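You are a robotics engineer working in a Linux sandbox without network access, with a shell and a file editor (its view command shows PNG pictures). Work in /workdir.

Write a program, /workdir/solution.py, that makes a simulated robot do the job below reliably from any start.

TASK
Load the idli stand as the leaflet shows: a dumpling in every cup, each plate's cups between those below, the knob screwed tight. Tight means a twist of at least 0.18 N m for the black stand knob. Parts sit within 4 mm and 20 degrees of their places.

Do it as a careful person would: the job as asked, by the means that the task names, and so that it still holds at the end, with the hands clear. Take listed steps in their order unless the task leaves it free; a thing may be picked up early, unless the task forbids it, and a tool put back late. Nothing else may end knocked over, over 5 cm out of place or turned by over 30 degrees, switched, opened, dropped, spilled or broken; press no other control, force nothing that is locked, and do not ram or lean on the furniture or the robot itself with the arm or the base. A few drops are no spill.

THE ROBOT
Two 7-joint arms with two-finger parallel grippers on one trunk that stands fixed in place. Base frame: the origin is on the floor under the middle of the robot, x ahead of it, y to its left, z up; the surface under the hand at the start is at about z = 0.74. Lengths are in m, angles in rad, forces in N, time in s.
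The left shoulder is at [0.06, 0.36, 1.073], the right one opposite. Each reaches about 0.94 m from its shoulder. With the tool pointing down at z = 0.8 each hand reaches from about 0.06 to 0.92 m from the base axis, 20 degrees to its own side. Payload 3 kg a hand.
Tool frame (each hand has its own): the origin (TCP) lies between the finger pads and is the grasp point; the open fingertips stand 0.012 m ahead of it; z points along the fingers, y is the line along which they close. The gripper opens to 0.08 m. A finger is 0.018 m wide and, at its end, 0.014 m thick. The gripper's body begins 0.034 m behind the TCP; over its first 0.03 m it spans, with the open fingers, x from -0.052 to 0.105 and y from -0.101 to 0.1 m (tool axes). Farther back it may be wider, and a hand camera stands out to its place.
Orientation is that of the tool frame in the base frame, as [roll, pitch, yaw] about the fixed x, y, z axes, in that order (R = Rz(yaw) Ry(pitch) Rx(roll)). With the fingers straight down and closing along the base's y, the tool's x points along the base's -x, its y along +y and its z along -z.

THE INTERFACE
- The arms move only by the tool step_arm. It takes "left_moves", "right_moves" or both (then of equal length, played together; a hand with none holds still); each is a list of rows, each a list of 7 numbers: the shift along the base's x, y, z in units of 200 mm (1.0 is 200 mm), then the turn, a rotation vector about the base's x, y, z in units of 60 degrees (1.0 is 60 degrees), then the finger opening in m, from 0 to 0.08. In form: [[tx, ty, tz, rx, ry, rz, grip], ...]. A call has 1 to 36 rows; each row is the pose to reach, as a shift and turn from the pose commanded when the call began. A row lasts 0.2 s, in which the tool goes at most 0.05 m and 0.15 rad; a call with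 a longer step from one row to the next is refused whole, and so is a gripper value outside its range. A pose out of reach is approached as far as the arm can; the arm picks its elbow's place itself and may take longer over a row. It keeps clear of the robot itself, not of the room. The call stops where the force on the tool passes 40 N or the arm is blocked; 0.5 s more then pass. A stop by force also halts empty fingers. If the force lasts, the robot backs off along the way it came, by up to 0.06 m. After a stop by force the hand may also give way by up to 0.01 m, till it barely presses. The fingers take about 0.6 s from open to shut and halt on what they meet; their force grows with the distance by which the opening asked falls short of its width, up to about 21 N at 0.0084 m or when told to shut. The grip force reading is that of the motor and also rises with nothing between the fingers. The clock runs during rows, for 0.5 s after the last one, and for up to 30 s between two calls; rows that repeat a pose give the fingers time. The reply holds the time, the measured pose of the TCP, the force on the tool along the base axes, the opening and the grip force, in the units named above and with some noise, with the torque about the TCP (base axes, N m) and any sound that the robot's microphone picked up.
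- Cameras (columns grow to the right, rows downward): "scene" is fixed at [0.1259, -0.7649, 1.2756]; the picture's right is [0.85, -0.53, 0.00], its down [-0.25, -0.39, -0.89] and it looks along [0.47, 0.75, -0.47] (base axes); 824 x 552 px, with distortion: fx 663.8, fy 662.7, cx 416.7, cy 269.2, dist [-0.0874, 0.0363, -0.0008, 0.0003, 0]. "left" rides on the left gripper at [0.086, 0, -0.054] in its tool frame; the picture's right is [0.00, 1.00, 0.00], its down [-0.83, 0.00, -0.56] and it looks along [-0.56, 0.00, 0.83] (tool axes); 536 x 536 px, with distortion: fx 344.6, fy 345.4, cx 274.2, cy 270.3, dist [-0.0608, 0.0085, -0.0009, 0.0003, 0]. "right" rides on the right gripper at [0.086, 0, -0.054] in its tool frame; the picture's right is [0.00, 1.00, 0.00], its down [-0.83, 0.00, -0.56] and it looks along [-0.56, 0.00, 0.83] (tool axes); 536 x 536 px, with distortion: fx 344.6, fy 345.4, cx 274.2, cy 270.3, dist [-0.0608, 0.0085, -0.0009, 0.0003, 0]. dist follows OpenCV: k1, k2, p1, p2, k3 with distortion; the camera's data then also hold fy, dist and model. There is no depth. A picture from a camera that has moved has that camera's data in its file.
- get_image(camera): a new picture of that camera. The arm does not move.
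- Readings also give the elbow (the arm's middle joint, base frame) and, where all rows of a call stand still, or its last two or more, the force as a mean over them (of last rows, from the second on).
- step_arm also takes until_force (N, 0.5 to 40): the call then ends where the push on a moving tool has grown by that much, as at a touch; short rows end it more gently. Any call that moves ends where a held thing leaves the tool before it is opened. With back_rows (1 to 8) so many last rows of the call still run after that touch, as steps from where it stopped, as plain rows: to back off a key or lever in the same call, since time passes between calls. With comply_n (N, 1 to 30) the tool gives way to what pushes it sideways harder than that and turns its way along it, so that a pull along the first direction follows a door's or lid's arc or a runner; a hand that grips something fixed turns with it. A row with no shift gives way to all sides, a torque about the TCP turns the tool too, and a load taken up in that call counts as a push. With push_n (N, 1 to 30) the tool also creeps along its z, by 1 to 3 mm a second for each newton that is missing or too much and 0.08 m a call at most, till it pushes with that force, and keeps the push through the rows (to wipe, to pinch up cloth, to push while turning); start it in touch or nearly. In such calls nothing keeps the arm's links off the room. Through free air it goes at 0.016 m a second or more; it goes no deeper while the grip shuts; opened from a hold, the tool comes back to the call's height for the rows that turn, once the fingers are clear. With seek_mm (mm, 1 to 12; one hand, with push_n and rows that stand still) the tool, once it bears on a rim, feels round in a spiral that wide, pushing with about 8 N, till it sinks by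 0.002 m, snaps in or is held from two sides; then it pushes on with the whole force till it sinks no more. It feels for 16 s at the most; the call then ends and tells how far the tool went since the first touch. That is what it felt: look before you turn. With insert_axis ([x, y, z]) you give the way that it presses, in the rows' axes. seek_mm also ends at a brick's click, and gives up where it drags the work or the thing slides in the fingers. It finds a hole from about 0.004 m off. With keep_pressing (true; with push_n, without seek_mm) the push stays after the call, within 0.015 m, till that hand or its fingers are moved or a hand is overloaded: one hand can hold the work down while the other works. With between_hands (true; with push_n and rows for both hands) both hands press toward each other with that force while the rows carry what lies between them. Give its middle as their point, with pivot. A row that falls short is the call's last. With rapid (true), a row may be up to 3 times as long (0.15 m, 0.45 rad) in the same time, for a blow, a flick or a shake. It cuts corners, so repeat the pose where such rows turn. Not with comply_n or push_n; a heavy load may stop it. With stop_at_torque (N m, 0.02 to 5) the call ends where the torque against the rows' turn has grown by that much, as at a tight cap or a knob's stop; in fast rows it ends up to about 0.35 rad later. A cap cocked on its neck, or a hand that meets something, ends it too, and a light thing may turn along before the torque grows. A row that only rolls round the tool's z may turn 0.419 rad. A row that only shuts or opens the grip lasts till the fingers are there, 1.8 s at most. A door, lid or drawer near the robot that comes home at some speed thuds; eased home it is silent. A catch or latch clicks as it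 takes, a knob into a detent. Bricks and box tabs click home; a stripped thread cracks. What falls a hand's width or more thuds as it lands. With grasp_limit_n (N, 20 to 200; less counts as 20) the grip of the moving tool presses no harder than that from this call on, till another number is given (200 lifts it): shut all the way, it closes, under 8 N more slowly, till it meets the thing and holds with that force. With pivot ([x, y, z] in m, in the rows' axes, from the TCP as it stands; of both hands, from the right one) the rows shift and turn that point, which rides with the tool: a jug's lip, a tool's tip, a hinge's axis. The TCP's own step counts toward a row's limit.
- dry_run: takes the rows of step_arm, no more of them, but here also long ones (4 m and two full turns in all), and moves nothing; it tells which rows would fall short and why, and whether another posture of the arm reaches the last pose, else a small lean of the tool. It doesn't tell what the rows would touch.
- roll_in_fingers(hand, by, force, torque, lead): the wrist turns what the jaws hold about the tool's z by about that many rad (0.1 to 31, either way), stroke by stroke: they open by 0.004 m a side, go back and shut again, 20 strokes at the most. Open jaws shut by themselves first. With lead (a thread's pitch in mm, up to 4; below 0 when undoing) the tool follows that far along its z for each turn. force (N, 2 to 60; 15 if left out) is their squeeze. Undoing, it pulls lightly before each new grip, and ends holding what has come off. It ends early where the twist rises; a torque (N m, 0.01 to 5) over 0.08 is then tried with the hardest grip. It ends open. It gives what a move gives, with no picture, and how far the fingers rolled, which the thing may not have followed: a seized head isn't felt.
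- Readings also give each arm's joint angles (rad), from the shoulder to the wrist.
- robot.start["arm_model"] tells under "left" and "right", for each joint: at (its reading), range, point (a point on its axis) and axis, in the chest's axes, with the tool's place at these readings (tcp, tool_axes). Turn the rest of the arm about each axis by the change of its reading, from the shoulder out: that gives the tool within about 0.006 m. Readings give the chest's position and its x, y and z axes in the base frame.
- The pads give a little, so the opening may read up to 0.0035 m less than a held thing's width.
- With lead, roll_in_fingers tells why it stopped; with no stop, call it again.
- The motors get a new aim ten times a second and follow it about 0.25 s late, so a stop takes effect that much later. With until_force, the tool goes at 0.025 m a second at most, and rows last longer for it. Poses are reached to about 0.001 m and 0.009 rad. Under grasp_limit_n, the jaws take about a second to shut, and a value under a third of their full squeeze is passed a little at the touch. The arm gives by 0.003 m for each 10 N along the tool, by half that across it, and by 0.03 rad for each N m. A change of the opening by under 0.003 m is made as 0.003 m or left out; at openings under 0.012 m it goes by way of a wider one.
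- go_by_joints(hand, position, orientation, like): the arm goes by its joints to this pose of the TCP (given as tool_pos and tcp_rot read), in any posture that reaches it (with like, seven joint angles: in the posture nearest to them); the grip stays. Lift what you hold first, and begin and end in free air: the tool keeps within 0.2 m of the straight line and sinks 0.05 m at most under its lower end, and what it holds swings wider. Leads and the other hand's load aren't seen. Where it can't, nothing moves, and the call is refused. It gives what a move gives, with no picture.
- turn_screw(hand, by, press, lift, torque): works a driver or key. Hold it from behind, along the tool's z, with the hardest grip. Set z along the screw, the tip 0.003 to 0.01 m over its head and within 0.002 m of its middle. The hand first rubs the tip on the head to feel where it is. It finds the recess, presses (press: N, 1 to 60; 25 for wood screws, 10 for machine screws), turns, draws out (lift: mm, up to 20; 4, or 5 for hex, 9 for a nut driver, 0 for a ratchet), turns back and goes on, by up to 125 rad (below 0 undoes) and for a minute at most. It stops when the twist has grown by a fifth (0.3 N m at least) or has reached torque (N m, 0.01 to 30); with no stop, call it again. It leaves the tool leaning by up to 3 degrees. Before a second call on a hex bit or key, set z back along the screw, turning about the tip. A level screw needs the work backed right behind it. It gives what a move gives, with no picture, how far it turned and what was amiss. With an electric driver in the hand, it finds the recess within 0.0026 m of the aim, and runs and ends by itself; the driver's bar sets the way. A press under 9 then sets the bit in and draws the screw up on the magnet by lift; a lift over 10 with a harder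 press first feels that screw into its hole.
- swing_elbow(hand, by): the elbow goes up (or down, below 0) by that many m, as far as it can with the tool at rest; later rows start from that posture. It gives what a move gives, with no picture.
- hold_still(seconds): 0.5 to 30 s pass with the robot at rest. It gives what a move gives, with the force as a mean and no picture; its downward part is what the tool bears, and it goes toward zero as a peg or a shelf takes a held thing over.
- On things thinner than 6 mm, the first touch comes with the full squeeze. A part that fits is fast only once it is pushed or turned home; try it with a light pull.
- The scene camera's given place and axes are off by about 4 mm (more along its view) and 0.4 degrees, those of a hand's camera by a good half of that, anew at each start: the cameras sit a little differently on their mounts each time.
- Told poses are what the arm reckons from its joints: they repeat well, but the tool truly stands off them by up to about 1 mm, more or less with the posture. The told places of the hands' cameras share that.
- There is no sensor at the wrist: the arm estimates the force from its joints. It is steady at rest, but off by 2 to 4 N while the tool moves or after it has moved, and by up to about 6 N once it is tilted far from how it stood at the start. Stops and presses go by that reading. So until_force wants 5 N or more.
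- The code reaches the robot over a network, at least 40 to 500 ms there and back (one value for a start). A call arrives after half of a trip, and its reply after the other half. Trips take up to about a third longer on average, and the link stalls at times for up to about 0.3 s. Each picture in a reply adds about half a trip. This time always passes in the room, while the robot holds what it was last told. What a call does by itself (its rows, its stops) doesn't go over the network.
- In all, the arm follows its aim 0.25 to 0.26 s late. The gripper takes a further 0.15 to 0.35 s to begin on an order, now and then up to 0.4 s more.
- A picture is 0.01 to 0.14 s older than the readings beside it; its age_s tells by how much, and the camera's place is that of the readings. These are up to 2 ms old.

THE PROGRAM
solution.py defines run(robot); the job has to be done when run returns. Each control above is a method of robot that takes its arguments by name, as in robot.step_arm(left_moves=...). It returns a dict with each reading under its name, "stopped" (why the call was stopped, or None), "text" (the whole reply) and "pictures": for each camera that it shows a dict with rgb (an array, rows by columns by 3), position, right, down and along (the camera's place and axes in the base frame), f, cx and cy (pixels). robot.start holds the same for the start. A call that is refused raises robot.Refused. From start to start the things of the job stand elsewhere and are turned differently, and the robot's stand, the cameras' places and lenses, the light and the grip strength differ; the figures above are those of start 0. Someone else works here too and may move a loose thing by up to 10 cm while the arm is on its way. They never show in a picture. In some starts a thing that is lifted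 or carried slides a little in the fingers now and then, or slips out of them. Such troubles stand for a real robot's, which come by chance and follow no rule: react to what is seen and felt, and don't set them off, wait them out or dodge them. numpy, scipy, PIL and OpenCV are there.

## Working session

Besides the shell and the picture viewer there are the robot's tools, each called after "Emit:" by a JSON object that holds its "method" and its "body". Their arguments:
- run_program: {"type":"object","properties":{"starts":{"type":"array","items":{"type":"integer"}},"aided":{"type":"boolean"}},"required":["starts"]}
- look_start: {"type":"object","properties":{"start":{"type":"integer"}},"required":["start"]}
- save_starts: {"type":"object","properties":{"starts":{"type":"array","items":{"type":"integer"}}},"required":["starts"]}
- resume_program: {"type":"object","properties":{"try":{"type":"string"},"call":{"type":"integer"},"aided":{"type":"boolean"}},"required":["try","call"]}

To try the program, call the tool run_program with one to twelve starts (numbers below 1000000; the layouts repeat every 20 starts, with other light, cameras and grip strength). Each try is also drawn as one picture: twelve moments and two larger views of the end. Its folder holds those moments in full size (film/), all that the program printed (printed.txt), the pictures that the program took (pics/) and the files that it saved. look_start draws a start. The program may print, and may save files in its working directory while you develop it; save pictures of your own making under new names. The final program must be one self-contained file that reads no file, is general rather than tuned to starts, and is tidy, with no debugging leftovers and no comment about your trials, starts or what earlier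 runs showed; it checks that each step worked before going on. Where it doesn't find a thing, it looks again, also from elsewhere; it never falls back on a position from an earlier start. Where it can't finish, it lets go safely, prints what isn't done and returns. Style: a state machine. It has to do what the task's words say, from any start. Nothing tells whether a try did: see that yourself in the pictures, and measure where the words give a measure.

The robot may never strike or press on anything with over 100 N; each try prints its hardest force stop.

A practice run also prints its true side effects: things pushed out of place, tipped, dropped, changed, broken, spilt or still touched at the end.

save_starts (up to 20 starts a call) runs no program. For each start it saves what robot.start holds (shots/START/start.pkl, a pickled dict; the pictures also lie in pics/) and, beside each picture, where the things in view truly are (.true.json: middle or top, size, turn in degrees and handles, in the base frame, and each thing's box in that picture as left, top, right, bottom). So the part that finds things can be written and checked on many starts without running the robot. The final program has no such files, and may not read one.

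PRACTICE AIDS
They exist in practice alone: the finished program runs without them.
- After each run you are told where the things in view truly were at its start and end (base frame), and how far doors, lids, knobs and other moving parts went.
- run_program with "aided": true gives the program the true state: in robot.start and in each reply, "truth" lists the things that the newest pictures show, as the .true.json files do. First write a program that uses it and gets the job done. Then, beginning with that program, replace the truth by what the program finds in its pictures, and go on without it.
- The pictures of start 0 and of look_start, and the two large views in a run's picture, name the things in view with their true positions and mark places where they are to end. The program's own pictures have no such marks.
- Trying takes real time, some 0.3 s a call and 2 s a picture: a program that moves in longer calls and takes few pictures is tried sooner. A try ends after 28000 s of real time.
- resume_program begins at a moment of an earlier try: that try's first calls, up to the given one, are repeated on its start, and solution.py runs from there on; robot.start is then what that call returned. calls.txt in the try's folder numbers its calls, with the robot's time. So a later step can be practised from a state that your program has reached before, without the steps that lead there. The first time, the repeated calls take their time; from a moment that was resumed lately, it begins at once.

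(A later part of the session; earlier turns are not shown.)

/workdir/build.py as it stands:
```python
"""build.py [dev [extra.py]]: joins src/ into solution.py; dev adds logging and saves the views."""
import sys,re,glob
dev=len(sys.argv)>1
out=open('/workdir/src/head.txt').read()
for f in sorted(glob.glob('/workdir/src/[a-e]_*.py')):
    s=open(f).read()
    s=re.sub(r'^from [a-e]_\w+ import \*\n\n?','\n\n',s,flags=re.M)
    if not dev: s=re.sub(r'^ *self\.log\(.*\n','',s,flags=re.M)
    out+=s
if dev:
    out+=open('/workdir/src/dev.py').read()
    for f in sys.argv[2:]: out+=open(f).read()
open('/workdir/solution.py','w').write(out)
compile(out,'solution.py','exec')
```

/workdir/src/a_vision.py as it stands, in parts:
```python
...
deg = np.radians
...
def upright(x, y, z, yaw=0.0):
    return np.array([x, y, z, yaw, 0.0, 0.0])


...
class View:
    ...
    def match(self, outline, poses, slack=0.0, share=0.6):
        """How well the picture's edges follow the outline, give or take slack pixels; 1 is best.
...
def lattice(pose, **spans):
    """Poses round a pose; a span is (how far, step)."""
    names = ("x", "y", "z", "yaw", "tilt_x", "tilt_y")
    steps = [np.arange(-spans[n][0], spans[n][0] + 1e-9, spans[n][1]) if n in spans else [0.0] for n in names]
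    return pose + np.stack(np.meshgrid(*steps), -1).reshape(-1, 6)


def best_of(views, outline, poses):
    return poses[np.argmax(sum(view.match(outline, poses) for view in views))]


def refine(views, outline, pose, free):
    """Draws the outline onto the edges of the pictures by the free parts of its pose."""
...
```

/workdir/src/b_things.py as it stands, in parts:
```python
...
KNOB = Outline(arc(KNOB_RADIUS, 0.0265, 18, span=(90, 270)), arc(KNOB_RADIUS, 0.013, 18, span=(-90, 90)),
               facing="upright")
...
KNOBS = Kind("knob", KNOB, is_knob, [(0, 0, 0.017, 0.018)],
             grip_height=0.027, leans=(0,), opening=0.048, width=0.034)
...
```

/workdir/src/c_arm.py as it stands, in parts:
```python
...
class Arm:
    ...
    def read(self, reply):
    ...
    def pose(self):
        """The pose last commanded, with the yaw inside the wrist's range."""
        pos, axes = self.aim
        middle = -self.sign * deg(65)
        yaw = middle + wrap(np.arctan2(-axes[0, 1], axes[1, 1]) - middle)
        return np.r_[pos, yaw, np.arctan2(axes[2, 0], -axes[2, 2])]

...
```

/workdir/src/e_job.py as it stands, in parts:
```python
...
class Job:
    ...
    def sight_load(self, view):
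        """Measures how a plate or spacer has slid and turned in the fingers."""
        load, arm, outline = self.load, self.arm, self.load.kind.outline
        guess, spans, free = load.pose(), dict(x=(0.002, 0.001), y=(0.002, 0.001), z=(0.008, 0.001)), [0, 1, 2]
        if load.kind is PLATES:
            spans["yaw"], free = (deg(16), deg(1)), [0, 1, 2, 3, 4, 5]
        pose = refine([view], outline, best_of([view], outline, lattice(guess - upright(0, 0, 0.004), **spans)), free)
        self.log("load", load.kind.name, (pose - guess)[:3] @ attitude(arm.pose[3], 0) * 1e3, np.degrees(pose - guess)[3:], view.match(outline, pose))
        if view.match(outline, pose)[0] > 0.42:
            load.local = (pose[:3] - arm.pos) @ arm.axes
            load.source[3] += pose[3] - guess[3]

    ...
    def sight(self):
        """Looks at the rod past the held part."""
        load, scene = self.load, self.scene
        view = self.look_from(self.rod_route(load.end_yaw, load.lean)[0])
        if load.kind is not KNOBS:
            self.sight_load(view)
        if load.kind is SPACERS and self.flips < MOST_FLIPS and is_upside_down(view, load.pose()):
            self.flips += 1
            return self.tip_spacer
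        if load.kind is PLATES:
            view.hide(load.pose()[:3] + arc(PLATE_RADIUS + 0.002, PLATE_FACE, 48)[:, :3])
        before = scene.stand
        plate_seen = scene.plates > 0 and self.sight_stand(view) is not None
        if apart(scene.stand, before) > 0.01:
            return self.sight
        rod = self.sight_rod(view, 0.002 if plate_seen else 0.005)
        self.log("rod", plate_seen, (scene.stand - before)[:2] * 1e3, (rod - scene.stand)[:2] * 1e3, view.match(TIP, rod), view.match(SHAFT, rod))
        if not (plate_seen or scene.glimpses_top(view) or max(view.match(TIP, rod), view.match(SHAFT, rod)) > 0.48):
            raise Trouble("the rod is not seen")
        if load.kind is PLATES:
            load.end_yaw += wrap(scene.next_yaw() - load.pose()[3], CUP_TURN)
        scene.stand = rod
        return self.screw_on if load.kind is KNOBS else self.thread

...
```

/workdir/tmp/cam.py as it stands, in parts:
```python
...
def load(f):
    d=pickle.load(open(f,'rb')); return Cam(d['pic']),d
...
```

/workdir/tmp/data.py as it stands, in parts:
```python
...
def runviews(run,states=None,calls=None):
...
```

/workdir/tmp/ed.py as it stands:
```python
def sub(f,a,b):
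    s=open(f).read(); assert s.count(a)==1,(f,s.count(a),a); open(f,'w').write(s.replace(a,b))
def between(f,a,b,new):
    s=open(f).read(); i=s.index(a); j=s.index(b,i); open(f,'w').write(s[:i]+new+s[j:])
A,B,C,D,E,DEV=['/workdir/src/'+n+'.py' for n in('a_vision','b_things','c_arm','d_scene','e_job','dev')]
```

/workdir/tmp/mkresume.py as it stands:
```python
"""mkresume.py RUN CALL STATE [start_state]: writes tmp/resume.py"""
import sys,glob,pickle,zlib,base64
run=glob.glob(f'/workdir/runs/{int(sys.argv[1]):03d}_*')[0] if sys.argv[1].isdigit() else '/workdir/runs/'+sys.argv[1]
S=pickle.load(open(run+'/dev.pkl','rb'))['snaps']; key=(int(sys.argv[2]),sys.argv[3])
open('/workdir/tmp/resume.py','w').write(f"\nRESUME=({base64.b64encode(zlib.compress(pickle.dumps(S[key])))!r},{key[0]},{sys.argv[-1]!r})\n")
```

View /workdir/tmp/o.png

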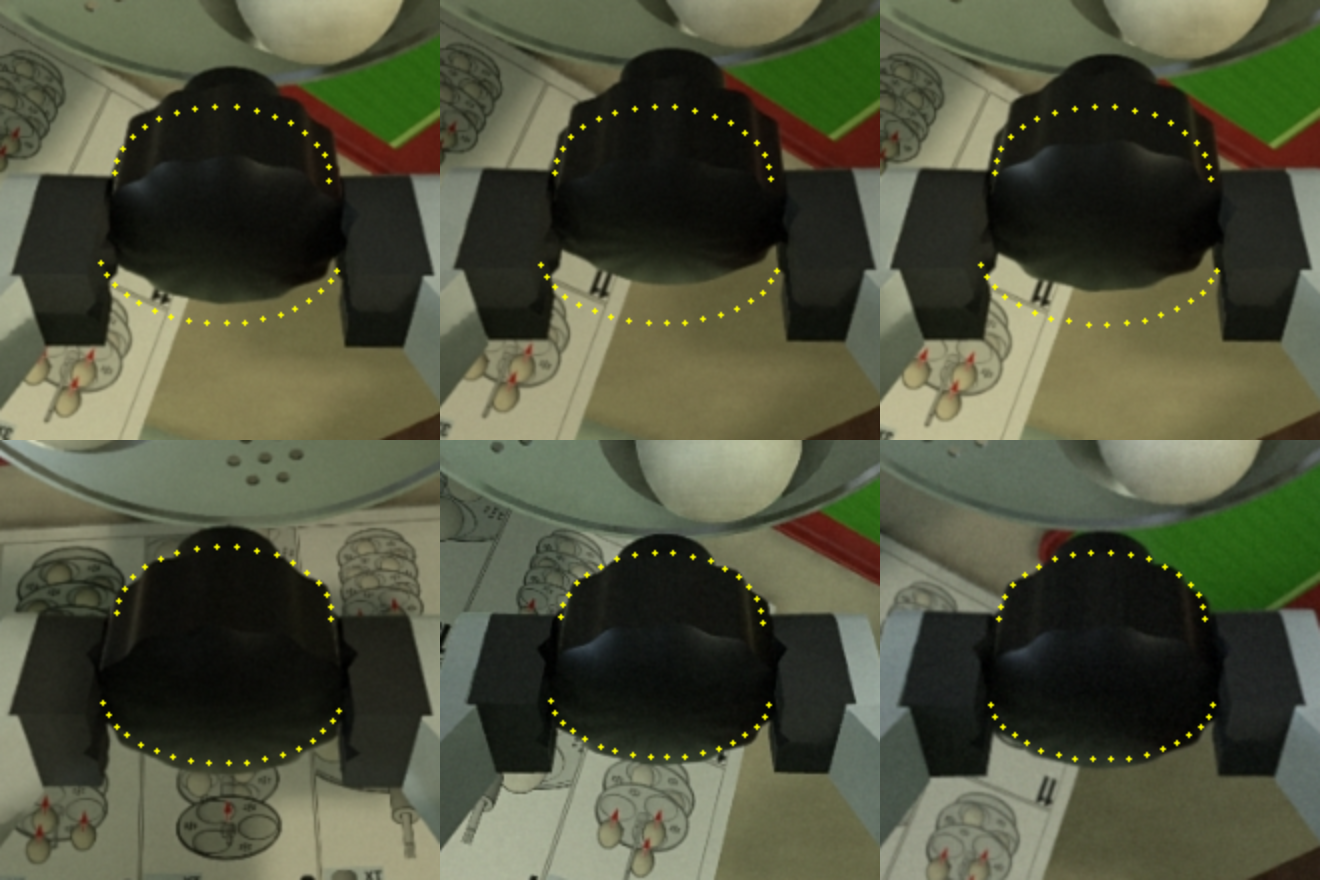

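```bash
cd /workdir/tmp; cat > t80.py <<'E'
from t40 import *
for run in ['059_start55']+[r.split('/')[-1] for r in sorted(glob.glob('/workdir/runs/0[45]*'))]:
    try: D=pickle.load(open(f'/workdir/runs/{run}/dev.pkl','rb'))
    except Exception: continue
    ds=[d for d in D['views'] if d['state']=='sight' and d['scene']['load'] and d['scene']['load']['kind']=='knob']; calls=[d['call'] for d in ds]
    if not ds or run.startswith('059') and run!='059_start55': continue
    log=open(f'/workdir/runs/{run}/log.txt').read().splitlines()
    for v,d in zip(runviews(run,states=['sight'],calls=calls),ds):
        l=d['scene']['load']; p=upright(*(d['pos']+d['rot']@l['local']))
        q=best_of([v],KNOB,lattice(p-upright(0,0,0.004),z=(0.008,0.001))); r=refine([v],KNOB,q,[2])
        pk=next((x.split('poke')[1].split(']')[0].split()[-1] for x in log if ' poke ' in x and int(x.split()[0])>=d['call']),None)
        print(run[:3]+run[9:],'%.0f/%.1f/%.2f/%s'%((q[2]-p[2])*1e3,(r[2]-p[2])*1e3,v.match(KNOB,r)[0],pk),end=' | ')
E
python t80.py
```

```text
05955 -4/-3.5/0.55/0.7 | 05955 -6/-6.4/0.54/0.902 | 05955 -6/-5.7/0.52/0.9 | 05955 1/1.4/0.66/-3.8 | 04110 0/0.5/0.57/-4.1 | 04112 1/0.8/0.65/-4.5 | 04113 1/1.3/0.55/-4.3 | 04114 0/0.7/0.60/-4.2 | 04115 0/0.6/0.61/-4 | 04116 1/1.1/0.59/-4.5 | 04217 0/0.8/0.52/-4.29 | 04218 1/1.2/0.55/-4.4 | 04220 1/1.6/0.59/-4.1 | 04221 1/0.9/0.39/-4 | 04222 1/1.1/0.65/-4.4 | 04223 2/1.7/0.70/-4.5 | 04224 1/1.7/0.68/-4.3 | 04225 1/1.4/0.49/-4.3 | 04226 1/1.7/0.64/-4.2 | 04419 0/0.5/0.62/-4.5 | 04616 0/0.2/0.68/None | 04617 1/1.2/0.58/None | 04621 2/1.7/0.44/None | 048101 1/1.8/0.49/-4.2 | 048102 1/1.2/0.60/-4.4 | 048104 1/1.3/0.58/-4.2 | 048117 1/1.4/0.62/-4.5 | 050103 1/1.0/0.62/-4.1 | 05027 1/1.1/0.63/-4.5 | 05028 1/0.9/0.63/-4.4 | 05029 -2/-1.6/0.61/-2.2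 | 05030 1/1.3/0.61/-4.49 | 05031 0/0.6/0.68/-4.6 | 05032 0/0.3/0.66/-4.1 | 05033 1/1.3/0.64/-1.4 | 05035 1/1.5/0.70/-4.7 | 05036 0/0.2/0.64/-4.8 | 05038 1/1.1/0.62/-4.4 | 053103 2/2.0/0.66/-2.7 | 05327 1/1.0/0.67/-4.2 | 05340 1/1.0/0.57/-4.6 | 05341 1/0.9/0.43/-4.1 | 05342 0/0.9/0.55/-4.3 | 05343 1/1.4/0.68/-4.7 | 05344 0/0.1/0.53/-4.2 | 05345 1/1.4/0.60/-4.5 | 05346 1/0.7/0.57/-4.3 | 05347 1/1.7/0.64/-1.2 | 05348 1/1.4/0.62/-4.4 | 05349 1/1.3/0.59/-4.6 | 05551 1/1.8/0.67/-4.2 | 05552 1/1.6/0.68/-4.4 | 05553 2/2.4/0.68/-4.6 | 05554 1/1.3/0.54/-4.2 | 05556 1/1.7/0.53/-4 | 05557 1/1.7/0.54/-4.4 | 05558 0/0.6/0.60/-3.6 | 05559 1/1.5/0.65/-4.5 | 05564 1/1.1/0.53/-4.2 | 05567 1/1.5/0.64/-4.7 | 05650 0/0.8/0.50/-4.2 | 05755 1/1.0/0.54/-4 | 05955 -4/-3.5/0.55/0.7 | 05955 -6/-6.4/0.54/0.902 | 05955 -6/-5.7/0.52/0.9 | 05955 1/1.4/0.66/-3.8 | 
```

```bash
cd /workdir; python - <<'E'
import sys; sys.path.insert(0,'/workdir/tmp')
from ed import *
sub(E,'''        """Measures how a plate or spacer has slid and turned in the fingers."""''','''        """Measures how a part has slid and turned in the fingers; of the knob, only how far it has slid down."""''')
sub(E,'''            spans["yaw"], free = (deg(16), deg(1)), [0, 1, 2, 3, 4, 5]
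''','''            spans["yaw"], free = (deg(16), deg(1)), [0, 1, 2, 3, 4, 5]
        elif load.kind is KNOBS:
            spans, free = dict(z=spans["z"]), [2]
''')
sub(E,'''        if view.match(outline, pose)[0] > 0.42:
            load.local''','''        if view.match(outline, pose)[0] > 0.42 and (load.kind is not KNOBS or pose[2] < guess[2]):
            load.local''')
sub(E,'''        if load.kind is not KNOBS:
            self.sight_load(view)
''','''        self.sight_load(view)
''')
E
python tmp/mkresume.py 059_start55 782 sight 2>&1 | tail -1; python - <<'E'
import pickle
S=pickle.load(open('/workdir/runs/059_start55/dev.pkl','rb'))['snaps']; print([k for k in S if 770<k[0]<790])
E
sed -n '1,3p;455,465p' runs/059_start55/calls.txt | cut -c1-150
```

```text
KeyError: (782, 'sight')
[(771, 'inspect'), (773, 'approach'), (776, 'grip'), (781, 'sight'), (783, 'screw_on')]
1 2.5 s step_arm
2 3.9 s step_arm
3 4.0 s get_image
455 951.0 s step_arm
456 952.0 s step_arm
457 953.1 s step_arm
458 956.1 s step_arm
459 959.8 s step_arm
460 959.9 s get_image
461 961.8 s step_arm
462 961.9 s get_image
463 964.9 s step_arm
464 965.0 s get_image
465 967.4 s step_arm
```

```bash
cd /workdir; python tmp/mkresume.py 059_start55 781 sight; python build.py dev tmp/resume.py; wc -l runs/059_start55/calls.txt; sed -n '779,784p' runs/059_start55/calls.txt
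```

```text
1018 runs/059_start55/calls.txt
779 1548.3 s step_arm
780 1549.3 s step_arm
781 1551.5 s step_arm
782 1554.2 s step_arm
783 1554.3 s get_image
784 1556.6 s step_arm
```

Emit:
{"method": "resume_program", "body": {"try": "059_start55", "call": 781}}

```text
start 55: the program ran to its end; ended at 2280 s after 363 calls; force stops 0; side effects: none; picture: runs/060_start55/film.png
truly, at the start (base frame, m): idli stand middle [0.573, 0.075, 0.826], turned -77.0 degrees; idli plate middle [0.473, 0.411, 0.756], turned -90.0 degrees; rice dumpling middle [0.525, 0.284, 0.761], turned -90.0 degrees; rice dumpling middle [0.6, 0.284, 0.761], turned -40.0 degrees; rice dumpling middle [0.675, 0.284, 0.761], turned 10.0 degrees; steel spacer middle [0.435, 0.281, 0.754], turned -90.0 degrees; idli plate middle [0.473, -0.283, 0.756], turned -72.0 degrees; rice dumpling middle [0.519, -0.153, 0.761], turned -67.0 degrees; rice dumpling middle [0.594, -0.15, 0.761], turned -17.0 degrees; rice dumpling middle [0.668, -0.146, 0.761], turned 33.0 degrees; steel spacer middle [0.429, -0.156, 0.754], turned -87.0 degrees; idli plate middle [0.647, 0.411, 0.756], turned -60.0 degrees; rice dumpling middle [0.525, 0.214, 0.761], turned -50.0 degrees; rice dumpling middle [0.6, 0.214, 0.761], turned 0.0 degrees; rice dumpling middle [0.675, 0.214, 0.761], turned 50.0 degrees; steel spacer middle [0.689, 0.12, 0.75], turned 82.0 degrees
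truly, at the end (base frame, m): idli stand middle [0.573, 0.074, 0.826], turned -76.0 degrees; idli plate middle [0.573, 0.074, 0.81], turned -32.0 degrees; rice dumpling middle [0.552, 0.036, 0.857], turned -166.0 degrees; rice dumpling middle [0.599, 0.283, 0.761], turned -40.0 degrees; rice dumpling middle [0.593, 0.112, 0.867], turned 43.0 degrees; idli plate middle [0.473, -0.283, 0.756], turned -72.0 degrees; rice dumpling middle [0.529, 0.072, 0.867], turned -49.0 degrees; rice dumpling middle [0.548, 0.112, 0.857], turned 53.0 degrees; rice dumpling middle [0.595, 0.038, 0.867], turned 105.0 degrees; steel spacer middle [0.439, -0.255, 0.754], turned -176.0 degrees; idli plate middle [0.573, 0.074, 0.77], turned -92.0 degrees; idli plate middle [0.573, 0.074, 0.85], turned 28.0 degrees; rice dumpling middle [0.528, 0.076, 0.817], turned 72.0 degrees; black stand knob middle [0.573, 0.074, 0.916], turned -132.0 degrees; red tray middle [0.56, 0.337, 0.746], turned -90.0 degrees
inspect: the stand is not as expected
survey: the stand is not seen
survey: the stand is not seen
survey: the stand is not seen
survey: the stand is not seen
survey: the stand is not seen
survey: the stand is not seen
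survey: the stand is not seen
survey: the stand is not seen
survey: the stand is not seen
survey: the stand is not seen
survey: the stand is not seen
survey: the stand is not seen
survey: the stand is not seen
survey: the stand is not seen
survey: the stand is not seen
survey: the stand is not seen
survey: the stand is not seen
survey: the stand is not seen
survey: the stand is not seen
survey: the stand is not seen
Not done: the stand holds 4 of 4 plates, 12 of 12 dumplings and 3 of 3 spacers; the knob is not tight.
```

```bash
cd /workdir; head -12 runs/060_start55/log.txt | cut -c1-200; python build.py dev; cat tmp/sum.py | head -40
```

```text
 783 load knob [0 0 -1.3] [0 0 0] [0.546]
 783 rod False [0 0] [-0.985 0.366] [0.715] [0.74]
 787   ! screw_on step_arm stopped in row 3 (right hand): changed by as much as was asked;  [] [([0.6, -1.9, 0.0], 0.033, 19.8, 0.9351)]
 788   ! screw_on step_arm stopped in row 2 (right hand): changed by as much as was asked;  [] [([-2.0, -2.8, 0.4], 0.033, 19.8, 0.9351)]
 788 poke [1.15 0.19 -4.6] [-2.0, -2.8, 0.4]
 793   ! screw_on roll_in_fingers the twist at the wrist rose to the torque asked for [] []
 793 rolled [573 74.8 932] the twist at the wrist rose to the torque asked for
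 798 TROUBLE inspect: the stand is not as expected
 808   ! survey go_by_joints None [] []
 816 TROUBLE survey: the stand is not seen
 833 TROUBLE survey: the stand is not seen
 850 TROUBLE survey: the stand is not seen
"""sum.py RUN: a short digest of each start's log."""
import sys,glob,re,numpy as np
for d in sorted(glob.glob(f'/workdir/runs/{int(sys.argv[1]):03d}_*')):
    L=open(d+'/log.txt').read().splitlines(); print('==',d.split('/')[-1],L[-1])
    num=lambda l:[float(x) for x in re.findall(r'-?\d+\.?\d*(?:e-?\d+)?',l)]
    yaws=[];last=None
    for l in L:
        if ' inspect plate' in l: yaws.append(re.search(r'yaw (\S+)',l).group(1))
    print(' plate yaws',[round((float(y)-60*k+60)%120-60,1) for k,y in enumerate(yaws)])
    print(' pokes',sum(' poke ' in l for l in L))
    g=[num(l)[1:4] for l in L if ' grip dumpling' in l]; print(' dumpling gaps',[round(x[0]*1e3,1) for x in g],'force',min(x[2] for x in g),max(x[2] for x in g))
    print(' wedge refusals',sum('wedge refused' in l for l in L),[l for l in L if ' reach ' in l or ' calib ' in l])
    h=[num(l)[1] for l in L if re.match(r' *\d+ held ',l)]; print(' held',min(h),max(h),'squeeze',[num(l)[3] for l in L if ' grip plate' in l][:1])
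    t=[num(l) for l in L if re.match(r' *\d+ twist ',l)]
    if t: print(' twist n',len(t),'mean8',[round(x[2],2) for x in t[7::4]],t[-1][2],'z',t[0][3],t[-1][3])
    for l in L:
        if 'TROUBLE' in l or 'Traceback' in l or ('!' in l and 'changed by as much' not in l and 'rose to the torque' not in l and 'go_by_joints None' not in l) or 'heard' in l: print('  ',l[:200])
```

Emit:
{"method": "run_program", "body": {"starts": [60,61,62,63,65,66,68,69,70,71,72,73]}}

```text
start 60: the program ran to its end; ended at 1224 s after 591 calls; force stops 0; side effects: none; picture: runs/061_start60/film.png
truly, at the start (base frame, m): idli stand middle [0.54, 0.061, 0.826], turned -84.0 degrees; idli plate middle [0.47, 0.426, 0.756], turned -90.0 degrees; rice dumpling middle [0.522, 0.299, 0.761], turned -90.0 degrees; rice dumpling middle [0.597, 0.299, 0.761], turned -40.0 degrees; rice dumpling middle [0.672, 0.299, 0.761], turned 10.0 degrees; steel spacer middle [0.432, 0.297, 0.754], turned -90.0 degrees; idli plate middle [0.47, -0.286, 0.756], turned -75.0 degrees; rice dumpling middle [0.522, -0.159, 0.761], turned -70.0 degrees; rice dumpling middle [0.597, -0.159, 0.761], turned -20.0 degrees; rice dumpling middle [0.672, -0.159, 0.761], turned 30.0 degrees; steel spacer middle [0.432, -0.157, 0.754], turned -90.0 degrees; idli plate middle [0.644, 0.426, 0.756], turned -60.0 degrees; rice dumpling middle [0.522, 0.229, 0.761], turned -50.0 degrees; rice dumpling middle [0.597, 0.229, 0.761], turned 0.0 degrees; rice dumpling middle [0.672, 0.229, 0.761], turned 50.0 degrees; steel spacer middle [0.437, 0.146, 0.75], turned 112.0 degrees
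truly, at the end (base frame, m): idli stand middle [0.541, 0.061, 0.826], turned -86.0 degrees; idli plate middle [0.541, 0.061, 0.77], turned -93.0 degrees; rice dumpling middle [0.523, 0.099, 0.857], turned 4.0 degrees; rice dumpling middle [0.498, 0.063, 0.897], turned -74.0 degrees; rice dumpling middle [0.561, 0.021, 0.897], turned -24.0 degrees; idli plate middle [0.541, 0.06, 0.81], turned -34.0 degrees; rice dumpling middle [0.498, 0.064, 0.817], turned 50.0 degrees; rice dumpling middle [0.585, 0.057, 0.857], turned -24.0 degrees; rice dumpling middle [0.566, 0.096, 0.897], turned 86.0 degrees; idli plate middle [0.541, 0.06, 0.89], turned -34.0 degrees; rice dumpling middle [0.585, 0.059, 0.777], turned -53.0 degrees; rice dumpling middle [0.521, 0.1, 0.777], turned 120.0 degrees; rice dumpling middle [0.518, 0.024, 0.857], turned -23.0 degrees; idli plate middle [0.541, 0.06, 0.85], turned 26.0 degrees; rice dumpling middle [0.518, 0.024, 0.777], turned -73.0 degrees; rice dumpling middle [0.566, 0.097, 0.817], turned 146.0 degrees

start 61: the program ran to its end; ended at 1321 s after 625 calls; force stops 0; side effects: none; picture: runs/061_start61/film.png
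truly, at the start (base frame, m): idli stand middle [0.596, 0.13, 0.826], turned -105.0 degrees; idli plate middle [0.477, 0.471, 0.756], turned -90.0 degrees; rice dumpling middle [0.529, 0.344, 0.761], turned -90.0 degrees; rice dumpling middle [0.604, 0.344, 0.761], turned -40.0 degrees; rice dumpling middle [0.679, 0.344, 0.761], turned 10.0 degrees; steel spacer middle [0.439, 0.342, 0.754], turned -90.0 degrees; idli plate middle [0.47, -0.24, 0.756], turned -73.0 degrees; rice dumpling middle [0.518, -0.112, 0.761], turned -68.0 degrees; rice dumpling middle [0.593, -0.11, 0.761], turned -18.0 degrees; rice dumpling middle [0.668, -0.108, 0.761], turned 32.0 degrees; steel spacer middle [0.428, -0.112, 0.754], turned -88.0 degrees; idli plate middle [0.651, 0.471, 0.756], turned -60.0 degrees; rice dumpling middle [0.529, 0.274, 0.761], turned -50.0 degrees; rice dumpling middle [0.604, 0.274, 0.761], turned 0.0 degrees; rice dumpling middle [0.679, 0.274, 0.761], turned 50.0 degrees; steel spacer middle [0.484, 0.068, 0.75], turned -144.0 degrees
truly, at the end (base frame, m): idli stand middle [0.596, 0.134, 0.826], turned -107.0 degrees; idli plate middle [0.595, 0.134, 0.85], turned -93.0 degrees; rice dumpling middle [0.572, 0.097, 0.857], turned 177.0 degrees; rice dumpling middle [0.639, 0.132, 0.857], turned -68.0 degrees; rice dumpling middle [0.577, 0.171, 0.857], turned 102.0 degrees; idli plate middle [0.595, 0.134, 0.89], turned -33.0 degrees; rice dumpling middle [0.618, 0.17, 0.897], turned 102.0 degrees; rice dumpling middle [0.552, 0.137, 0.897], turned -63.0 degrees; rice dumpling middle [0.616, 0.096, 0.897], turned 138.0 degrees; idli plate middle [0.595, 0.134, 0.77], turned -93.0 degrees; rice dumpling middle [0.576, 0.173, 0.777], turned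 -92.0 degrees; idli plate middle [0.596, 0.134, 0.81], turned -33.0 degrees; rice dumpling middle [0.621, 0.169, 0.817], turned 4.0 degrees; rice dumpling middle [0.553, 0.137, 0.817], turned 113.0 degrees; rice dumpling middle [0.616, 0.095, 0.817], turned -118.0 degrees; black stand knob middle [0.596, 0.134, 0.916], turned -55.0 degrees

start 62: the program ran to its end; ended at 1180 s after 604 calls; force stops 0; side effects: none; picture: runs/061_start62/film.png
truly, at the start (base frame, m): idli stand middle [0.514, 0.046, 0.826], turned -90.0 degrees; idli plate middle [0.42, 0.425, 0.756], turned -89.0 degrees; rice dumpling middle [0.474, 0.299, 0.761], turned -89.0 degrees; rice dumpling middle [0.549, 0.3, 0.761], turned -39.0 degrees; rice dumpling middle [0.624, 0.301, 0.761], turned 11.0 degrees; steel spacer middle [0.384, 0.296, 0.754], turned -89.0 degrees; idli plate middle [0.422, -0.294, 0.756], turned -73.0 degrees; rice dumpling middle [0.47, -0.165, 0.761], turned -68.0 degrees; rice dumpling middle [0.545, -0.163, 0.761], turned -18.0 degrees; rice dumpling middle [0.62, -0.161, 0.761], turned 32.0 degrees; steel spacer middle [0.38, -0.166, 0.754], turned -88.0 degrees; idli plate middle [0.594, 0.428, 0.756], turned -59.0 degrees; rice dumpling middle [0.486, 0.212, 0.761], turned 123.0 degrees; rice dumpling middle [0.55, 0.23, 0.761], turned 1.0 degrees; rice dumpling middle [0.621, 0.218, 0.761], turned 36.0 degrees; steel spacer middle [0.41, 0.055, 0.75], turned 136.0 degrees
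truly, at the end (base frame, m): idli stand middle [0.517, 0.046, 0.826], turned -93.0 degrees; idli plate middle [0.517, 0.047, 0.89], turned -36.0 degrees; rice dumpling middle [0.474, 0.05, 0.897], turned -115.0 degrees; rice dumpling middle [0.534, 0.008, 0.897], turned -75.0 degrees; rice dumpling middle [0.542, 0.083, 0.897], turned 35.0 degrees; idli plate middle [0.517, 0.046, 0.81], turned -33.0 degrees; rice dumpling middle [0.498, 0.085, 0.857], turned -10.0 degrees; rice dumpling middle [0.492, 0.011, 0.857], turned -139.0 degrees; idli plate middle [0.517, 0.046, 0.85], turned -94.0 degrees; rice dumpling middle [0.474, 0.049, 0.817], turned -108.0 degrees; idli plate middle [0.516, 0.046, 0.77], turned 28.0 degrees; rice dumpling middle [0.496, 0.086, 0.777], turned 8.0 degrees; black stand knob middle [0.517, 0.046, 0.916], turned 22.0 degrees; red tray middle [0.509, 0.353, 0.746], turned -89.0 degrees

start 63: the program ran to its end; ended at 1289 s after 632 calls; force stops 0; side effects: none; picture: runs/061_start63/film.png
truly, at the start (base frame, m): idli stand middle [0.538, 0.02, 0.826], turned -100.0 degrees; idli plate middle [0.402, 0.369, 0.756], turned -89.0 degrees; rice dumpling middle [0.455, 0.243, 0.761], turned -89.0 degrees; rice dumpling middle [0.53, 0.244, 0.761], turned -39.0 degrees; rice dumpling middle [0.605, 0.244, 0.761], turned 11.0 degrees; steel spacer middle [0.365, 0.24, 0.754], turned -89.0 degrees; idli plate middle [0.42, -0.328, 0.756], turned -79.0 degrees; rice dumpling middle [0.481, -0.205, 0.761], turned -74.0 degrees; rice dumpling middle [0.556, -0.211, 0.761], turned -24.0 degrees; rice dumpling middle [0.63, -0.216, 0.761], turned 26.0 degrees; steel spacer middle [0.391, -0.197, 0.754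], turned -94.0 degrees; idli plate middle [0.576, 0.371, 0.756], turned -59.0 degrees; rice dumpling middle [0.456, 0.173, 0.761], turned -49.0 degrees; rice dumpling middle [0.531, 0.174, 0.761], turned 1.0 degrees; rice dumpling middle [0.606, 0.174, 0.761], turned 51.0 degrees; steel spacer middle [0.441, 0.033, 0.75], turned 165.0 degrees
truly, at the end (base frame, m): idli stand middle [0.537, 0.021, 0.826], turned -103.0 degrees; idli plate middle [0.537, 0.021, 0.89], turned -39.0 degrees; rice dumpling middle [0.553, -0.02, 0.897], turned -121.0 degrees; rice dumpling middle [0.51, -0.014, 0.857], turned -122.0 degrees; rice dumpling middle [0.495, 0.027, 0.897], turned -30.0 degrees; idli plate middle [0.537, 0.021, 0.85], turned -98.0 degrees; rice dumpling middle [0.521, 0.062, 0.857], turned -11.0 degrees; rice dumpling middle [0.565, 0.056, 0.897], turned 49.0 degrees; idli plate middle [0.537, 0.021, 0.77], turned -93.0 degrees; idli plate middle [0.538, 0.021, 0.81], turned -36.0 degrees; black stand knob middle [0.537, 0.021, 0.916], turned -141.0 degrees; red tray middle [0.49, 0.296, 0.746], turned -89.0 degrees; red tray middle [0.512, -0.26, 0.746], turned -94.0 degrees
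approach: the dumpling is not where it was

start 65: the program ran to its end; ended at 1212 s after 606 calls; force stops 0; side effects: none; picture: runs/061_start65/film.png
truly, at the start (base frame, m): idli stand middle [0.487, 0.059, 0.826], turned -94.0 degrees; idli plate middle [0.37, 0.426, 0.756], turned -90.0 degrees; rice dumpling middle [0.422, 0.299, 0.761], turned -90.0 degrees; rice dumpling middle [0.497, 0.299, 0.761], turned -40.0 degrees; rice dumpling middle [0.572, 0.299, 0.761], turned 10.0 degrees; steel spacer middle [0.332, 0.297, 0.754], turned -90.0 degrees; idli plate middle [0.382, -0.289, 0.756], turned -74.0 degrees; rice dumpling middle [0.433, -0.161, 0.761], turned -69.0 degrees; rice dumpling middle [0.508, -0.161, 0.761], turned -19.0 degrees; rice dumpling middle [0.583, -0.16, 0.761], turned 31.0 degrees; steel spacer middle [0.343, -0.16, 0.754], turned -89.0 degrees; idli plate middle [0.544, 0.426, 0.756], turned -60.0 degrees; rice dumpling middle [0.404, 0.218, 0.761], turned -48.0 degrees; rice dumpling middle [0.495, 0.21, 0.761], turned -25.0 degrees; rice dumpling middle [0.572, 0.229, 0.761], turned 50.0 degrees; steel spacer middle [0.371, 0.081, 0.75], turned 46.0 degrees
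truly, at the end (base frame, m): idli stand middle [0.487, 0.059, 0.826], turned -98.0 degrees; idli plate middle [0.487, 0.06, 0.89], turned -157.0 degrees; rice dumpling middle [0.504, 0.018, 0.897], turned -116.0 degrees; rice dumpling middle [0.444, 0.066, 0.897], turned -76.0 degrees; rice dumpling middle [0.513, 0.094, 0.897], turned 33.0 degrees; idli plate middle [0.486, 0.059, 0.85], turned -97.0 degrees; rice dumpling middle [0.471, 0.099, 0.857], turned -19.0 degrees; rice dumpling middle [0.461, 0.023, 0.857], turned -140.0 degrees; idli plate middle [0.487, 0.059, 0.77], turned -94.0 degrees; rice dumpling middle [0.445, 0.063, 0.817], turned -140.0 degrees; idli plate middle [0.487, 0.058, 0.81], turned -36.0 degrees; rice dumpling middle [0.468, 0.099, 0.777], turned 15.0 degrees; rice dumpling middle [0.513, 0.094, 0.817], turned 19.0 degrees; black stand knob middle [0.487, 0.059, 0.916], turned -137.0 degrees; red tray middle [0.457, 0.352, 0.746], turned -90.0 degrees

start 66: the program ran to its end; ended at 1257 s after 625 calls; force stops 0; side effects: none; picture: runs/061_start66/film.png
truly, at the start (base frame, m): idli stand middle [0.553, -0.052, 0.826], turned -96.0 degrees; idli plate middle [0.45, 0.328, 0.756], turned -88.0 degrees; rice dumpling middle [0.506, 0.202, 0.761], turned -88.0 degrees; rice dumpling middle [0.581, 0.205, 0.761], turned -38.0 degrees; rice dumpling middle [0.656, 0.207, 0.761], turned 12.0 degrees; steel spacer middle [0.416, 0.198, 0.754], turned -88.0 degrees; idli plate middle [0.477, -0.381, 0.756], turned -77.0 degrees; rice dumpling middle [0.533, -0.256, 0.761], turned -72.0 degrees; rice dumpling middle [0.608, -0.258, 0.761], turned -22.0 degrees; rice dumpling middle [0.683, -0.261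, 0.761], turned 28.0 degrees; steel spacer middle [0.443, -0.251, 0.754], turned -92.0 degrees; idli plate middle [0.624, 0.333, 0.756], turned -58.0 degrees; rice dumpling middle [0.525, 0.126, 0.761], turned -27.0 degrees; rice dumpling middle [0.583, 0.135, 0.761], turned 2.0 degrees; rice dumpling middle [0.658, 0.137, 0.761], turned 52.0 degrees; steel spacer middle [0.443, 0.166, 0.754], turned -97.0 degrees
truly, at the end (base frame, m): idli stand middle [0.553, -0.054, 0.826], turned -100.0 degrees; idli plate middle [0.553, -0.054, 0.89], turned -35.0 degrees; rice dumpling middle [0.571, -0.094, 0.897], turned -163.0 degrees; rice dumpling middle [0.51, -0.051, 0.897], turned -64.0 degrees; rice dumpling middle [0.578, -0.019, 0.897], turned -71.0 degrees; idli plate middle [0.553, -0.054, 0.77], turned -95.0 degrees; rice dumpling middle [0.535, -0.013, 0.857], turned 52.0 degrees; rice dumpling middle [0.527, -0.089, 0.857], turned -81.0 degrees; idli plate middle [0.553, -0.054, 0.85], turned -96.0 degrees; rice dumpling middle [0.572, -0.094, 0.817], turned -170.0 degrees; rice dumpling middle [0.579, -0.02, 0.817], turned 72.0 degrees; rice dumpling middle [0.511, -0.05, 0.817], turned -80.0 degrees; idli plate middle [0.553, -0.055, 0.81], turned -35.0 degrees; rice dumpling middle [0.535, -0.013, 0.777], turned 70.0 degrees; rice dumpling middle [0.528, -0.091, 0.777], turned -165.0 degrees; black stand knob middle [0.553, -0.054, 0.916], turned -147.0 degrees
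calibrate: the views of the plate disagree

start 68: the program ran to its end; ended at 1252 s after 596 calls; force stops 0; side effects: none; picture: runs/061_start68/film.png
truly, at the start (base frame, m): idli stand middle [0.548, -0.006, 0.826], turned -101.0 degrees; idli plate middle [0.42, 0.376, 0.756], turned -90.0 degrees; rice dumpling middle [0.472, 0.249, 0.761], turned -90.0 degrees; rice dumpling middle [0.547, 0.249, 0.761], turned -40.0 degrees; rice dumpling middle [0.622, 0.249, 0.761], turned 10.0 degrees; steel spacer middle [0.382, 0.247, 0.754], turned -90.0 degrees; idli plate middle [0.42, -0.336, 0.756], turned -75.0 degrees; rice dumpling middle [0.472, -0.209, 0.761], turned -70.0 degrees; rice dumpling middle [0.547, -0.209, 0.761], turned -20.0 degrees; rice dumpling middle [0.622, -0.209, 0.761], turned 30.0 degrees; steel spacer middle [0.382, -0.207, 0.754], turned -90.0 degrees; idli plate middle [0.594, 0.376, 0.756], turned -60.0 degrees; rice dumpling middle [0.472, 0.179, 0.761], turned -50.0 degrees; rice dumpling middle [0.547, 0.179, 0.761], turned 0.0 degrees; rice dumpling middle [0.622, 0.179, 0.761], turned 50.0 degrees; steel spacer middle [0.399, 0.0, 0.75], turned 125.0 degrees
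truly, at the end (base frame, m): idli stand middle [0.548, -0.005, 0.826], turned -107.0 degrees; idli plate middle [0.548, -0.006, 0.89], turned -37.0 degrees; rice dumpling middle [0.574, 0.029, 0.897], turned -172.0 degrees; rice dumpling middle [0.504, 0.0, 0.897], turned -70.0 degrees; rice dumpling middle [0.564, -0.046, 0.897], turned -32.0 degrees; steel spacer middle [0.548, -0.005, 0.872], turned -122.0 degrees; idli plate middle [0.548, -0.006, 0.81], turned -37.0 degrees; rice dumpling middle [0.522, -0.04, 0.857], turned 112.0 degrees; rice dumpling middle [0.574, 0.029, 0.817], turned -15.0 degrees; rice dumpling middle [0.531, 0.036, 0.857], turned 98.0 degrees; steel spacer middle [0.548, -0.005, 0.832], turned -87.0 degrees; idli plate middle [0.548, -0.005, 0.85], turned -97.0 degrees; rice dumpling middle [0.592, -0.01, 0.857], turned -52.0 degrees; rice dumpling middle [0.566, -0.046, 0.817], turned -52.0 degrees; rice dumpling middle [0.506, -0.001, 0.817], turned -82.0 degrees; steel spacer middle [0.548, -0.005, 0.792], turned 127.0 degrees

start 69: the program ran to its end; ended at 1457 s after 669 calls; force stops 0; side effects: none; picture: runs/061_start69/film.png
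truly, at the start (base frame, m): idli stand middle [0.592, 0.066, 0.826], turned -86.0 degrees; idli plate middle [0.461, 0.431, 0.756], turned -91.0 degrees; rice dumpling middle [0.512, 0.304, 0.761], turned -91.0 degrees; rice dumpling middle [0.587, 0.303, 0.761], turned -41.0 degrees; rice dumpling middle [0.662, 0.302, 0.761], turned 9.0 degrees; steel spacer middle [0.422, 0.303, 0.754], turned -91.0 degrees; idli plate middle [0.47, -0.286, 0.756], turned -75.0 degrees; rice dumpling middle [0.522, -0.159, 0.761], turned -70.0 degrees; rice dumpling middle [0.597, -0.159, 0.761], turned -20.0 degrees; rice dumpling middle [0.672, -0.159, 0.761], turned 30.0 degrees; steel spacer middle [0.432, -0.157, 0.754], turned -90.0 degrees; idli plate middle [0.635, 0.43, 0.756], turned -61.0 degrees; rice dumpling middle [0.509, 0.247, 0.761], turned -73.0 degrees; rice dumpling middle [0.587, 0.233, 0.761], turned -1.0 degrees; rice dumpling middle [0.662, 0.232, 0.761], turned 49.0 degrees; steel spacer middle [0.448, 0.083, 0.75], turned -26.0 degrees
truly, at the end (base frame, m): idli stand middle [0.594, 0.065, 0.826], turned -89.0 degrees; idli plate middle [0.594, 0.065, 0.89], turned 86.0 degrees; rice dumpling middle [0.62, 0.102, 0.897], turned -57.0 degrees; rice dumpling middle [0.614, 0.025, 0.897], turned -72.0 degrees; rice dumpling middle [0.551, 0.067, 0.897], turned -19.0 degrees; idli plate middle [0.594, 0.065, 0.85], turned -93.0 degrees; rice dumpling middle [0.571, 0.028, 0.857], turned -139.0 degrees; idli plate middle [0.594, 0.065, 0.77], turned -93.0 degrees; idli plate middle [0.594, 0.065, 0.81], turned -34.0 degrees; black stand knob middle [0.594, 0.065, 0.916], turned -132.0 degrees; red tray middle [0.548, 0.357, 0.746], turned -91.0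 degrees
grip: the left arm stopped: stopped in row 8 (left hand): the held thing left the tool; the commanded pose is now the measured one
grip: the left arm stopped: stopped in row 6 (left hand): the held thing left the tool; the commanded pose is now the measured one

start 70: the program ran to its end; ended at 1285 s after 604 calls; force stops 0; side effects: none; picture: runs/061_start70/film.png
truly, at the start (base frame, m): idli stand middle [0.586, 0.02, 0.826], turned -100.0 degrees; idli plate middle [0.476, 0.382, 0.756], turned -90.0 degrees; rice dumpling middle [0.528, 0.254, 0.761], turned -90.0 degrees; rice dumpling middle [0.603, 0.254, 0.761], turned -40.0 degrees; rice dumpling middle [0.678, 0.253, 0.761], turned 10.0 degrees; steel spacer middle [0.438, 0.253, 0.754], turned -90.0 degrees; idli plate middle [0.47, -0.336, 0.756], turned -75.0 degrees; rice dumpling middle [0.522, -0.209, 0.761], turned -70.0 degrees; rice dumpling middle [0.597, -0.209, 0.761], turned -20.0 degrees; rice dumpling middle [0.672, -0.209, 0.761], turned 30.0 degrees; steel spacer middle [0.432, -0.207, 0.754], turned -90.0 degrees; idli plate middle [0.65, 0.381, 0.756], turned -60.0 degrees; rice dumpling middle [0.527, 0.184, 0.761], turned -50.0 degrees; rice dumpling middle [0.602, 0.184, 0.761], turned 0.0 degrees; rice dumpling middle [0.677, 0.183, 0.761], turned 50.0 degrees; steel spacer middle [0.455, 0.214, 0.754], turned -116.0 degrees
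truly, at the end (base frame, m): idli stand middle [0.59, 0.027, 0.826], turned -112.0 degrees; idli plate middle [0.589, 0.027, 0.81], turned -43.0 degrees; rice dumpling middle [0.602, -0.016, 0.897], turned -124.0 degrees; rice dumpling middle [0.56, -0.006, 0.857], turned -133.0 degrees; rice dumpling middle [0.621, 0.057, 0.897], turned 27.0 degrees; idli plate middle [0.59, 0.027, 0.89], turned -44.0 degrees; rice dumpling middle [0.55, 0.037, 0.897], turned 42.0 degrees; idli plate middle [0.59, 0.027, 0.77], turned -102.0 degrees; idli plate middle [0.589, 0.027, 0.85], turned -103.0 degrees; black stand knob middle [0.59, 0.027, 0.916], turned 170.0 degrees; red tray middle [0.563, 0.307, 0.746], turned -90.0 degrees

start 71: the program ran to its end; ended at 1268 s after 661 calls; force stops 0; side effects: none; picture: runs/061_start71/film.png
truly, at the start (base frame, m): idli stand middle [0.496, 0.063, 0.826], turned -74.0 degrees; idli plate middle [0.422, 0.421, 0.756], turned -88.0 degrees; rice dumpling middle [0.48, 0.297, 0.761], turned -88.0 degrees; rice dumpling middle [0.555, 0.3, 0.761], turned -38.0 degrees; rice dumpling middle [0.63, 0.303, 0.761], turned 12.0 degrees; steel spacer middle [0.39, 0.291, 0.754], turned -88.0 degrees; idli plate middle [0.42, -0.286, 0.756], turned -75.0 degrees; rice dumpling middle [0.472, -0.159, 0.761], turned -70.0 degrees; rice dumpling middle [0.547, -0.159, 0.761], turned -20.0 degrees; rice dumpling middle [0.622, -0.159, 0.761], turned 30.0 degrees; steel spacer middle [0.382, -0.157, 0.754], turned -90.0 degrees; idli plate middle [0.596, 0.429, 0.756], turned -58.0 degrees; rice dumpling middle [0.483, 0.227, 0.761], turned -48.0 degrees; rice dumpling middle [0.558, 0.23, 0.761],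 turned 2.0 degrees; rice dumpling middle [0.633, 0.233, 0.761], turned 52.0 degrees; steel spacer middle [0.384, 0.142, 0.75], turned -18.0 degrees
truly, at the end (base frame, m): idli stand middle [0.549, 0.105, 0.826], turned -74.0 degrees; idli plate middle [0.55, 0.106, 0.81], turned -161.0 degrees; rice dumpling middle [0.563, 0.064, 0.817], turned -177.0 degrees; rice dumpling middle [0.578, 0.139, 0.817], turned -15.0 degrees; rice dumpling middle [0.593, 0.097, 0.857], turned -12.0 degrees; steel spacer middle [0.549, 0.105, 0.832], turned -81.0 degrees; idli plate middle [0.549, 0.105, 0.89], turned -161.0 degrees; rice dumpling middle [0.577, 0.138, 0.897], turned 99.0 degrees; rice dumpling middle [0.505, 0.113, 0.897], turned -17.0 degrees; rice dumpling middle [0.562, 0.065, 0.897], turned 93.0 degrees; steel spacer middle [0.549, 0.106, 0.872], turned -97.0 degrees; idli plate middle [0.549, 0.105, 0.77], turned -101.0 degrees; rice dumpling middle [0.521, 0.072, 0.777], turned -112.0 degrees; rice dumpling middle [0.592, 0.097, 0.777], turned 79.0 degrees; rice dumpling middle [0.535, 0.15, 0.777], turned 152.0 degrees; idli plate middle [0.549, 0.105, 0.85], turned 19.0 degrees
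sight: the rod is not seen
sight: the rod is not seen
sight: the rod is not seen
approach: the dumpling is not where it was

start 72: the program ran to its end; ended at 1192 s after 616 calls; force stops 0; side effects: none; picture: runs/061_start72/film.png
truly, at the start (base frame, m): idli stand middle [0.472, 0.02, 0.826], turned -86.0 degrees; idli plate middle [0.374, 0.362, 0.756], turned -89.0 degrees; rice dumpling middle [0.428, 0.236, 0.761], turned -89.0 degrees; rice dumpling middle [0.503, 0.237, 0.761], turned -39.0 degrees; rice dumpling middle [0.578, 0.238, 0.761], turned 11.0 degrees; steel spacer middle [0.338, 0.232, 0.754], turned -89.0 degrees; idli plate middle [0.367, -0.342, 0.756], turned -78.0 degrees; rice dumpling middle [0.425, -0.217, 0.761], turned -73.0 degrees; rice dumpling middle [0.5, -0.221, 0.761], turned -23.0 degrees; rice dumpling middle [0.575, -0.224, 0.761], turned 27.0 degrees; steel spacer middle [0.335, -0.211, 0.754], turned -93.0 degrees; idli plate middle [0.548, 0.364, 0.756], turned -59.0 degrees; rice dumpling middle [0.429, 0.166, 0.761], turned -49.0 degrees; rice dumpling middle [0.499, 0.155, 0.761], turned 122.0 degrees; rice dumpling middle [0.579, 0.168, 0.761], turned 51.0 degrees; steel spacer middle [0.361, 0.141, 0.754], turned -71.0 degrees
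truly, at the end (base frame, m): idli stand middle [0.471, 0.023, 0.826], turned -90.0 degrees; idli plate middle [0.471, 0.023, 0.81], turned -34.0 degrees; rice dumpling middle [0.447, -0.013, 0.857], turned -168.0 degrees; rice dumpling middle [0.515, 0.021, 0.857], turned -55.0 degrees; rice dumpling middle [0.452, 0.063, 0.857], turned 169.0 degrees; steel spacer middle [0.471, 0.023, 0.872], turned -115.0 degrees; idli plate middle [0.471, 0.023, 0.85], turned -94.0 degrees; rice dumpling middle [0.496, 0.059, 0.897], turned -53.0 degrees; rice dumpling middle [0.432, 0.029, 0.897], turned -10.0 degrees; rice dumpling middle [0.489, -0.015, 0.897], turned 100.0 degrees; idli plate middle [0.471, 0.023, 0.77], turned -94.0 degrees; rice dumpling middle [0.448, -0.014, 0.777], turned -104.0 degrees; idli plate middle [0.471, 0.023, 0.89], turned -36.0 degrees; rice dumpling middle [0.428, 0.026, 0.817], turned -158.0 degrees; rice dumpling middle [0.491, -0.016, 0.817], turned 11.0 degrees; black stand knob middle [0.471, 0.023, 0.916], turned -146.0 degrees

start 73: the program ran to its end; ended at 1290 s after 610 calls; force stops 0; side effects: none; picture: runs/061_start73/film.png
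truly, at the start (base frame, m): idli stand middle [0.509, 0.074, 0.826], turned -97.0 degrees; idli plate middle [0.416, 0.432, 0.756], turned -89.0 degrees; rice dumpling middle [0.469, 0.306, 0.761], turned -89.0 degrees; rice dumpling middle [0.544, 0.307, 0.761], turned -39.0 degrees; rice dumpling middle [0.619, 0.308, 0.761], turned 11.0 degrees; steel spacer middle [0.379, 0.303, 0.754], turned -89.0 degrees; idli plate middle [0.429, -0.29, 0.756], turned -75.0 degrees; rice dumpling middle [0.481, -0.163, 0.761], turned -70.0 degrees; rice dumpling middle [0.556, -0.162, 0.761], turned -20.0 degrees; rice dumpling middle [0.631, -0.162, 0.761], turned 30.0 degrees; steel spacer middle [0.391, -0.161, 0.754], turned -90.0 degrees; idli plate middle [0.59, 0.434, 0.756], turned -59.0 degrees; rice dumpling middle [0.47, 0.236, 0.761], turned -49.0 degrees; rice dumpling middle [0.545, 0.237, 0.761], turned 1.0 degrees; rice dumpling middle [0.631, 0.243, 0.761], turned -104.0 degrees; steel spacer middle [0.386, 0.106, 0.75], turned -154.0 degrees
truly, at the end (base frame, m): idli stand middle [0.507, 0.074, 0.826], turned -99.0 degrees; idli plate middle [0.507, 0.073, 0.85], turned -94.0 degrees; rice dumpling middle [0.484, 0.038, 0.857], turned -130.0 degrees; rice dumpling middle [0.526, 0.035, 0.897], turned -24.0 degrees; idli plate middle [0.507, 0.073, 0.81], turned -34.0 degrees; rice dumpling middle [0.489, 0.112, 0.857], turned -11.0 degrees; rice dumpling middle [0.532, 0.109, 0.897], turned 46.0 degrees; rice dumpling middle [0.465, 0.078, 0.897], turned 51.0 degrees; idli plate middle [0.507, 0.074, 0.77], turned -93.0 degrees; rice dumpling middle [0.484, 0.036, 0.777], turned -50.0 degrees; rice dumpling middle [0.464, 0.076, 0.817], turned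 132.0 degrees; idli plate middle [0.507, 0.074, 0.89], turned -35.0 degrees; rice dumpling middle [0.526, 0.034, 0.817], turned 12.0 degrees; black stand knob middle [0.507, 0.074, 0.916], turned 90.0 degrees; red tray middle [0.504, 0.359, 0.746], turned -89.0 degrees
```

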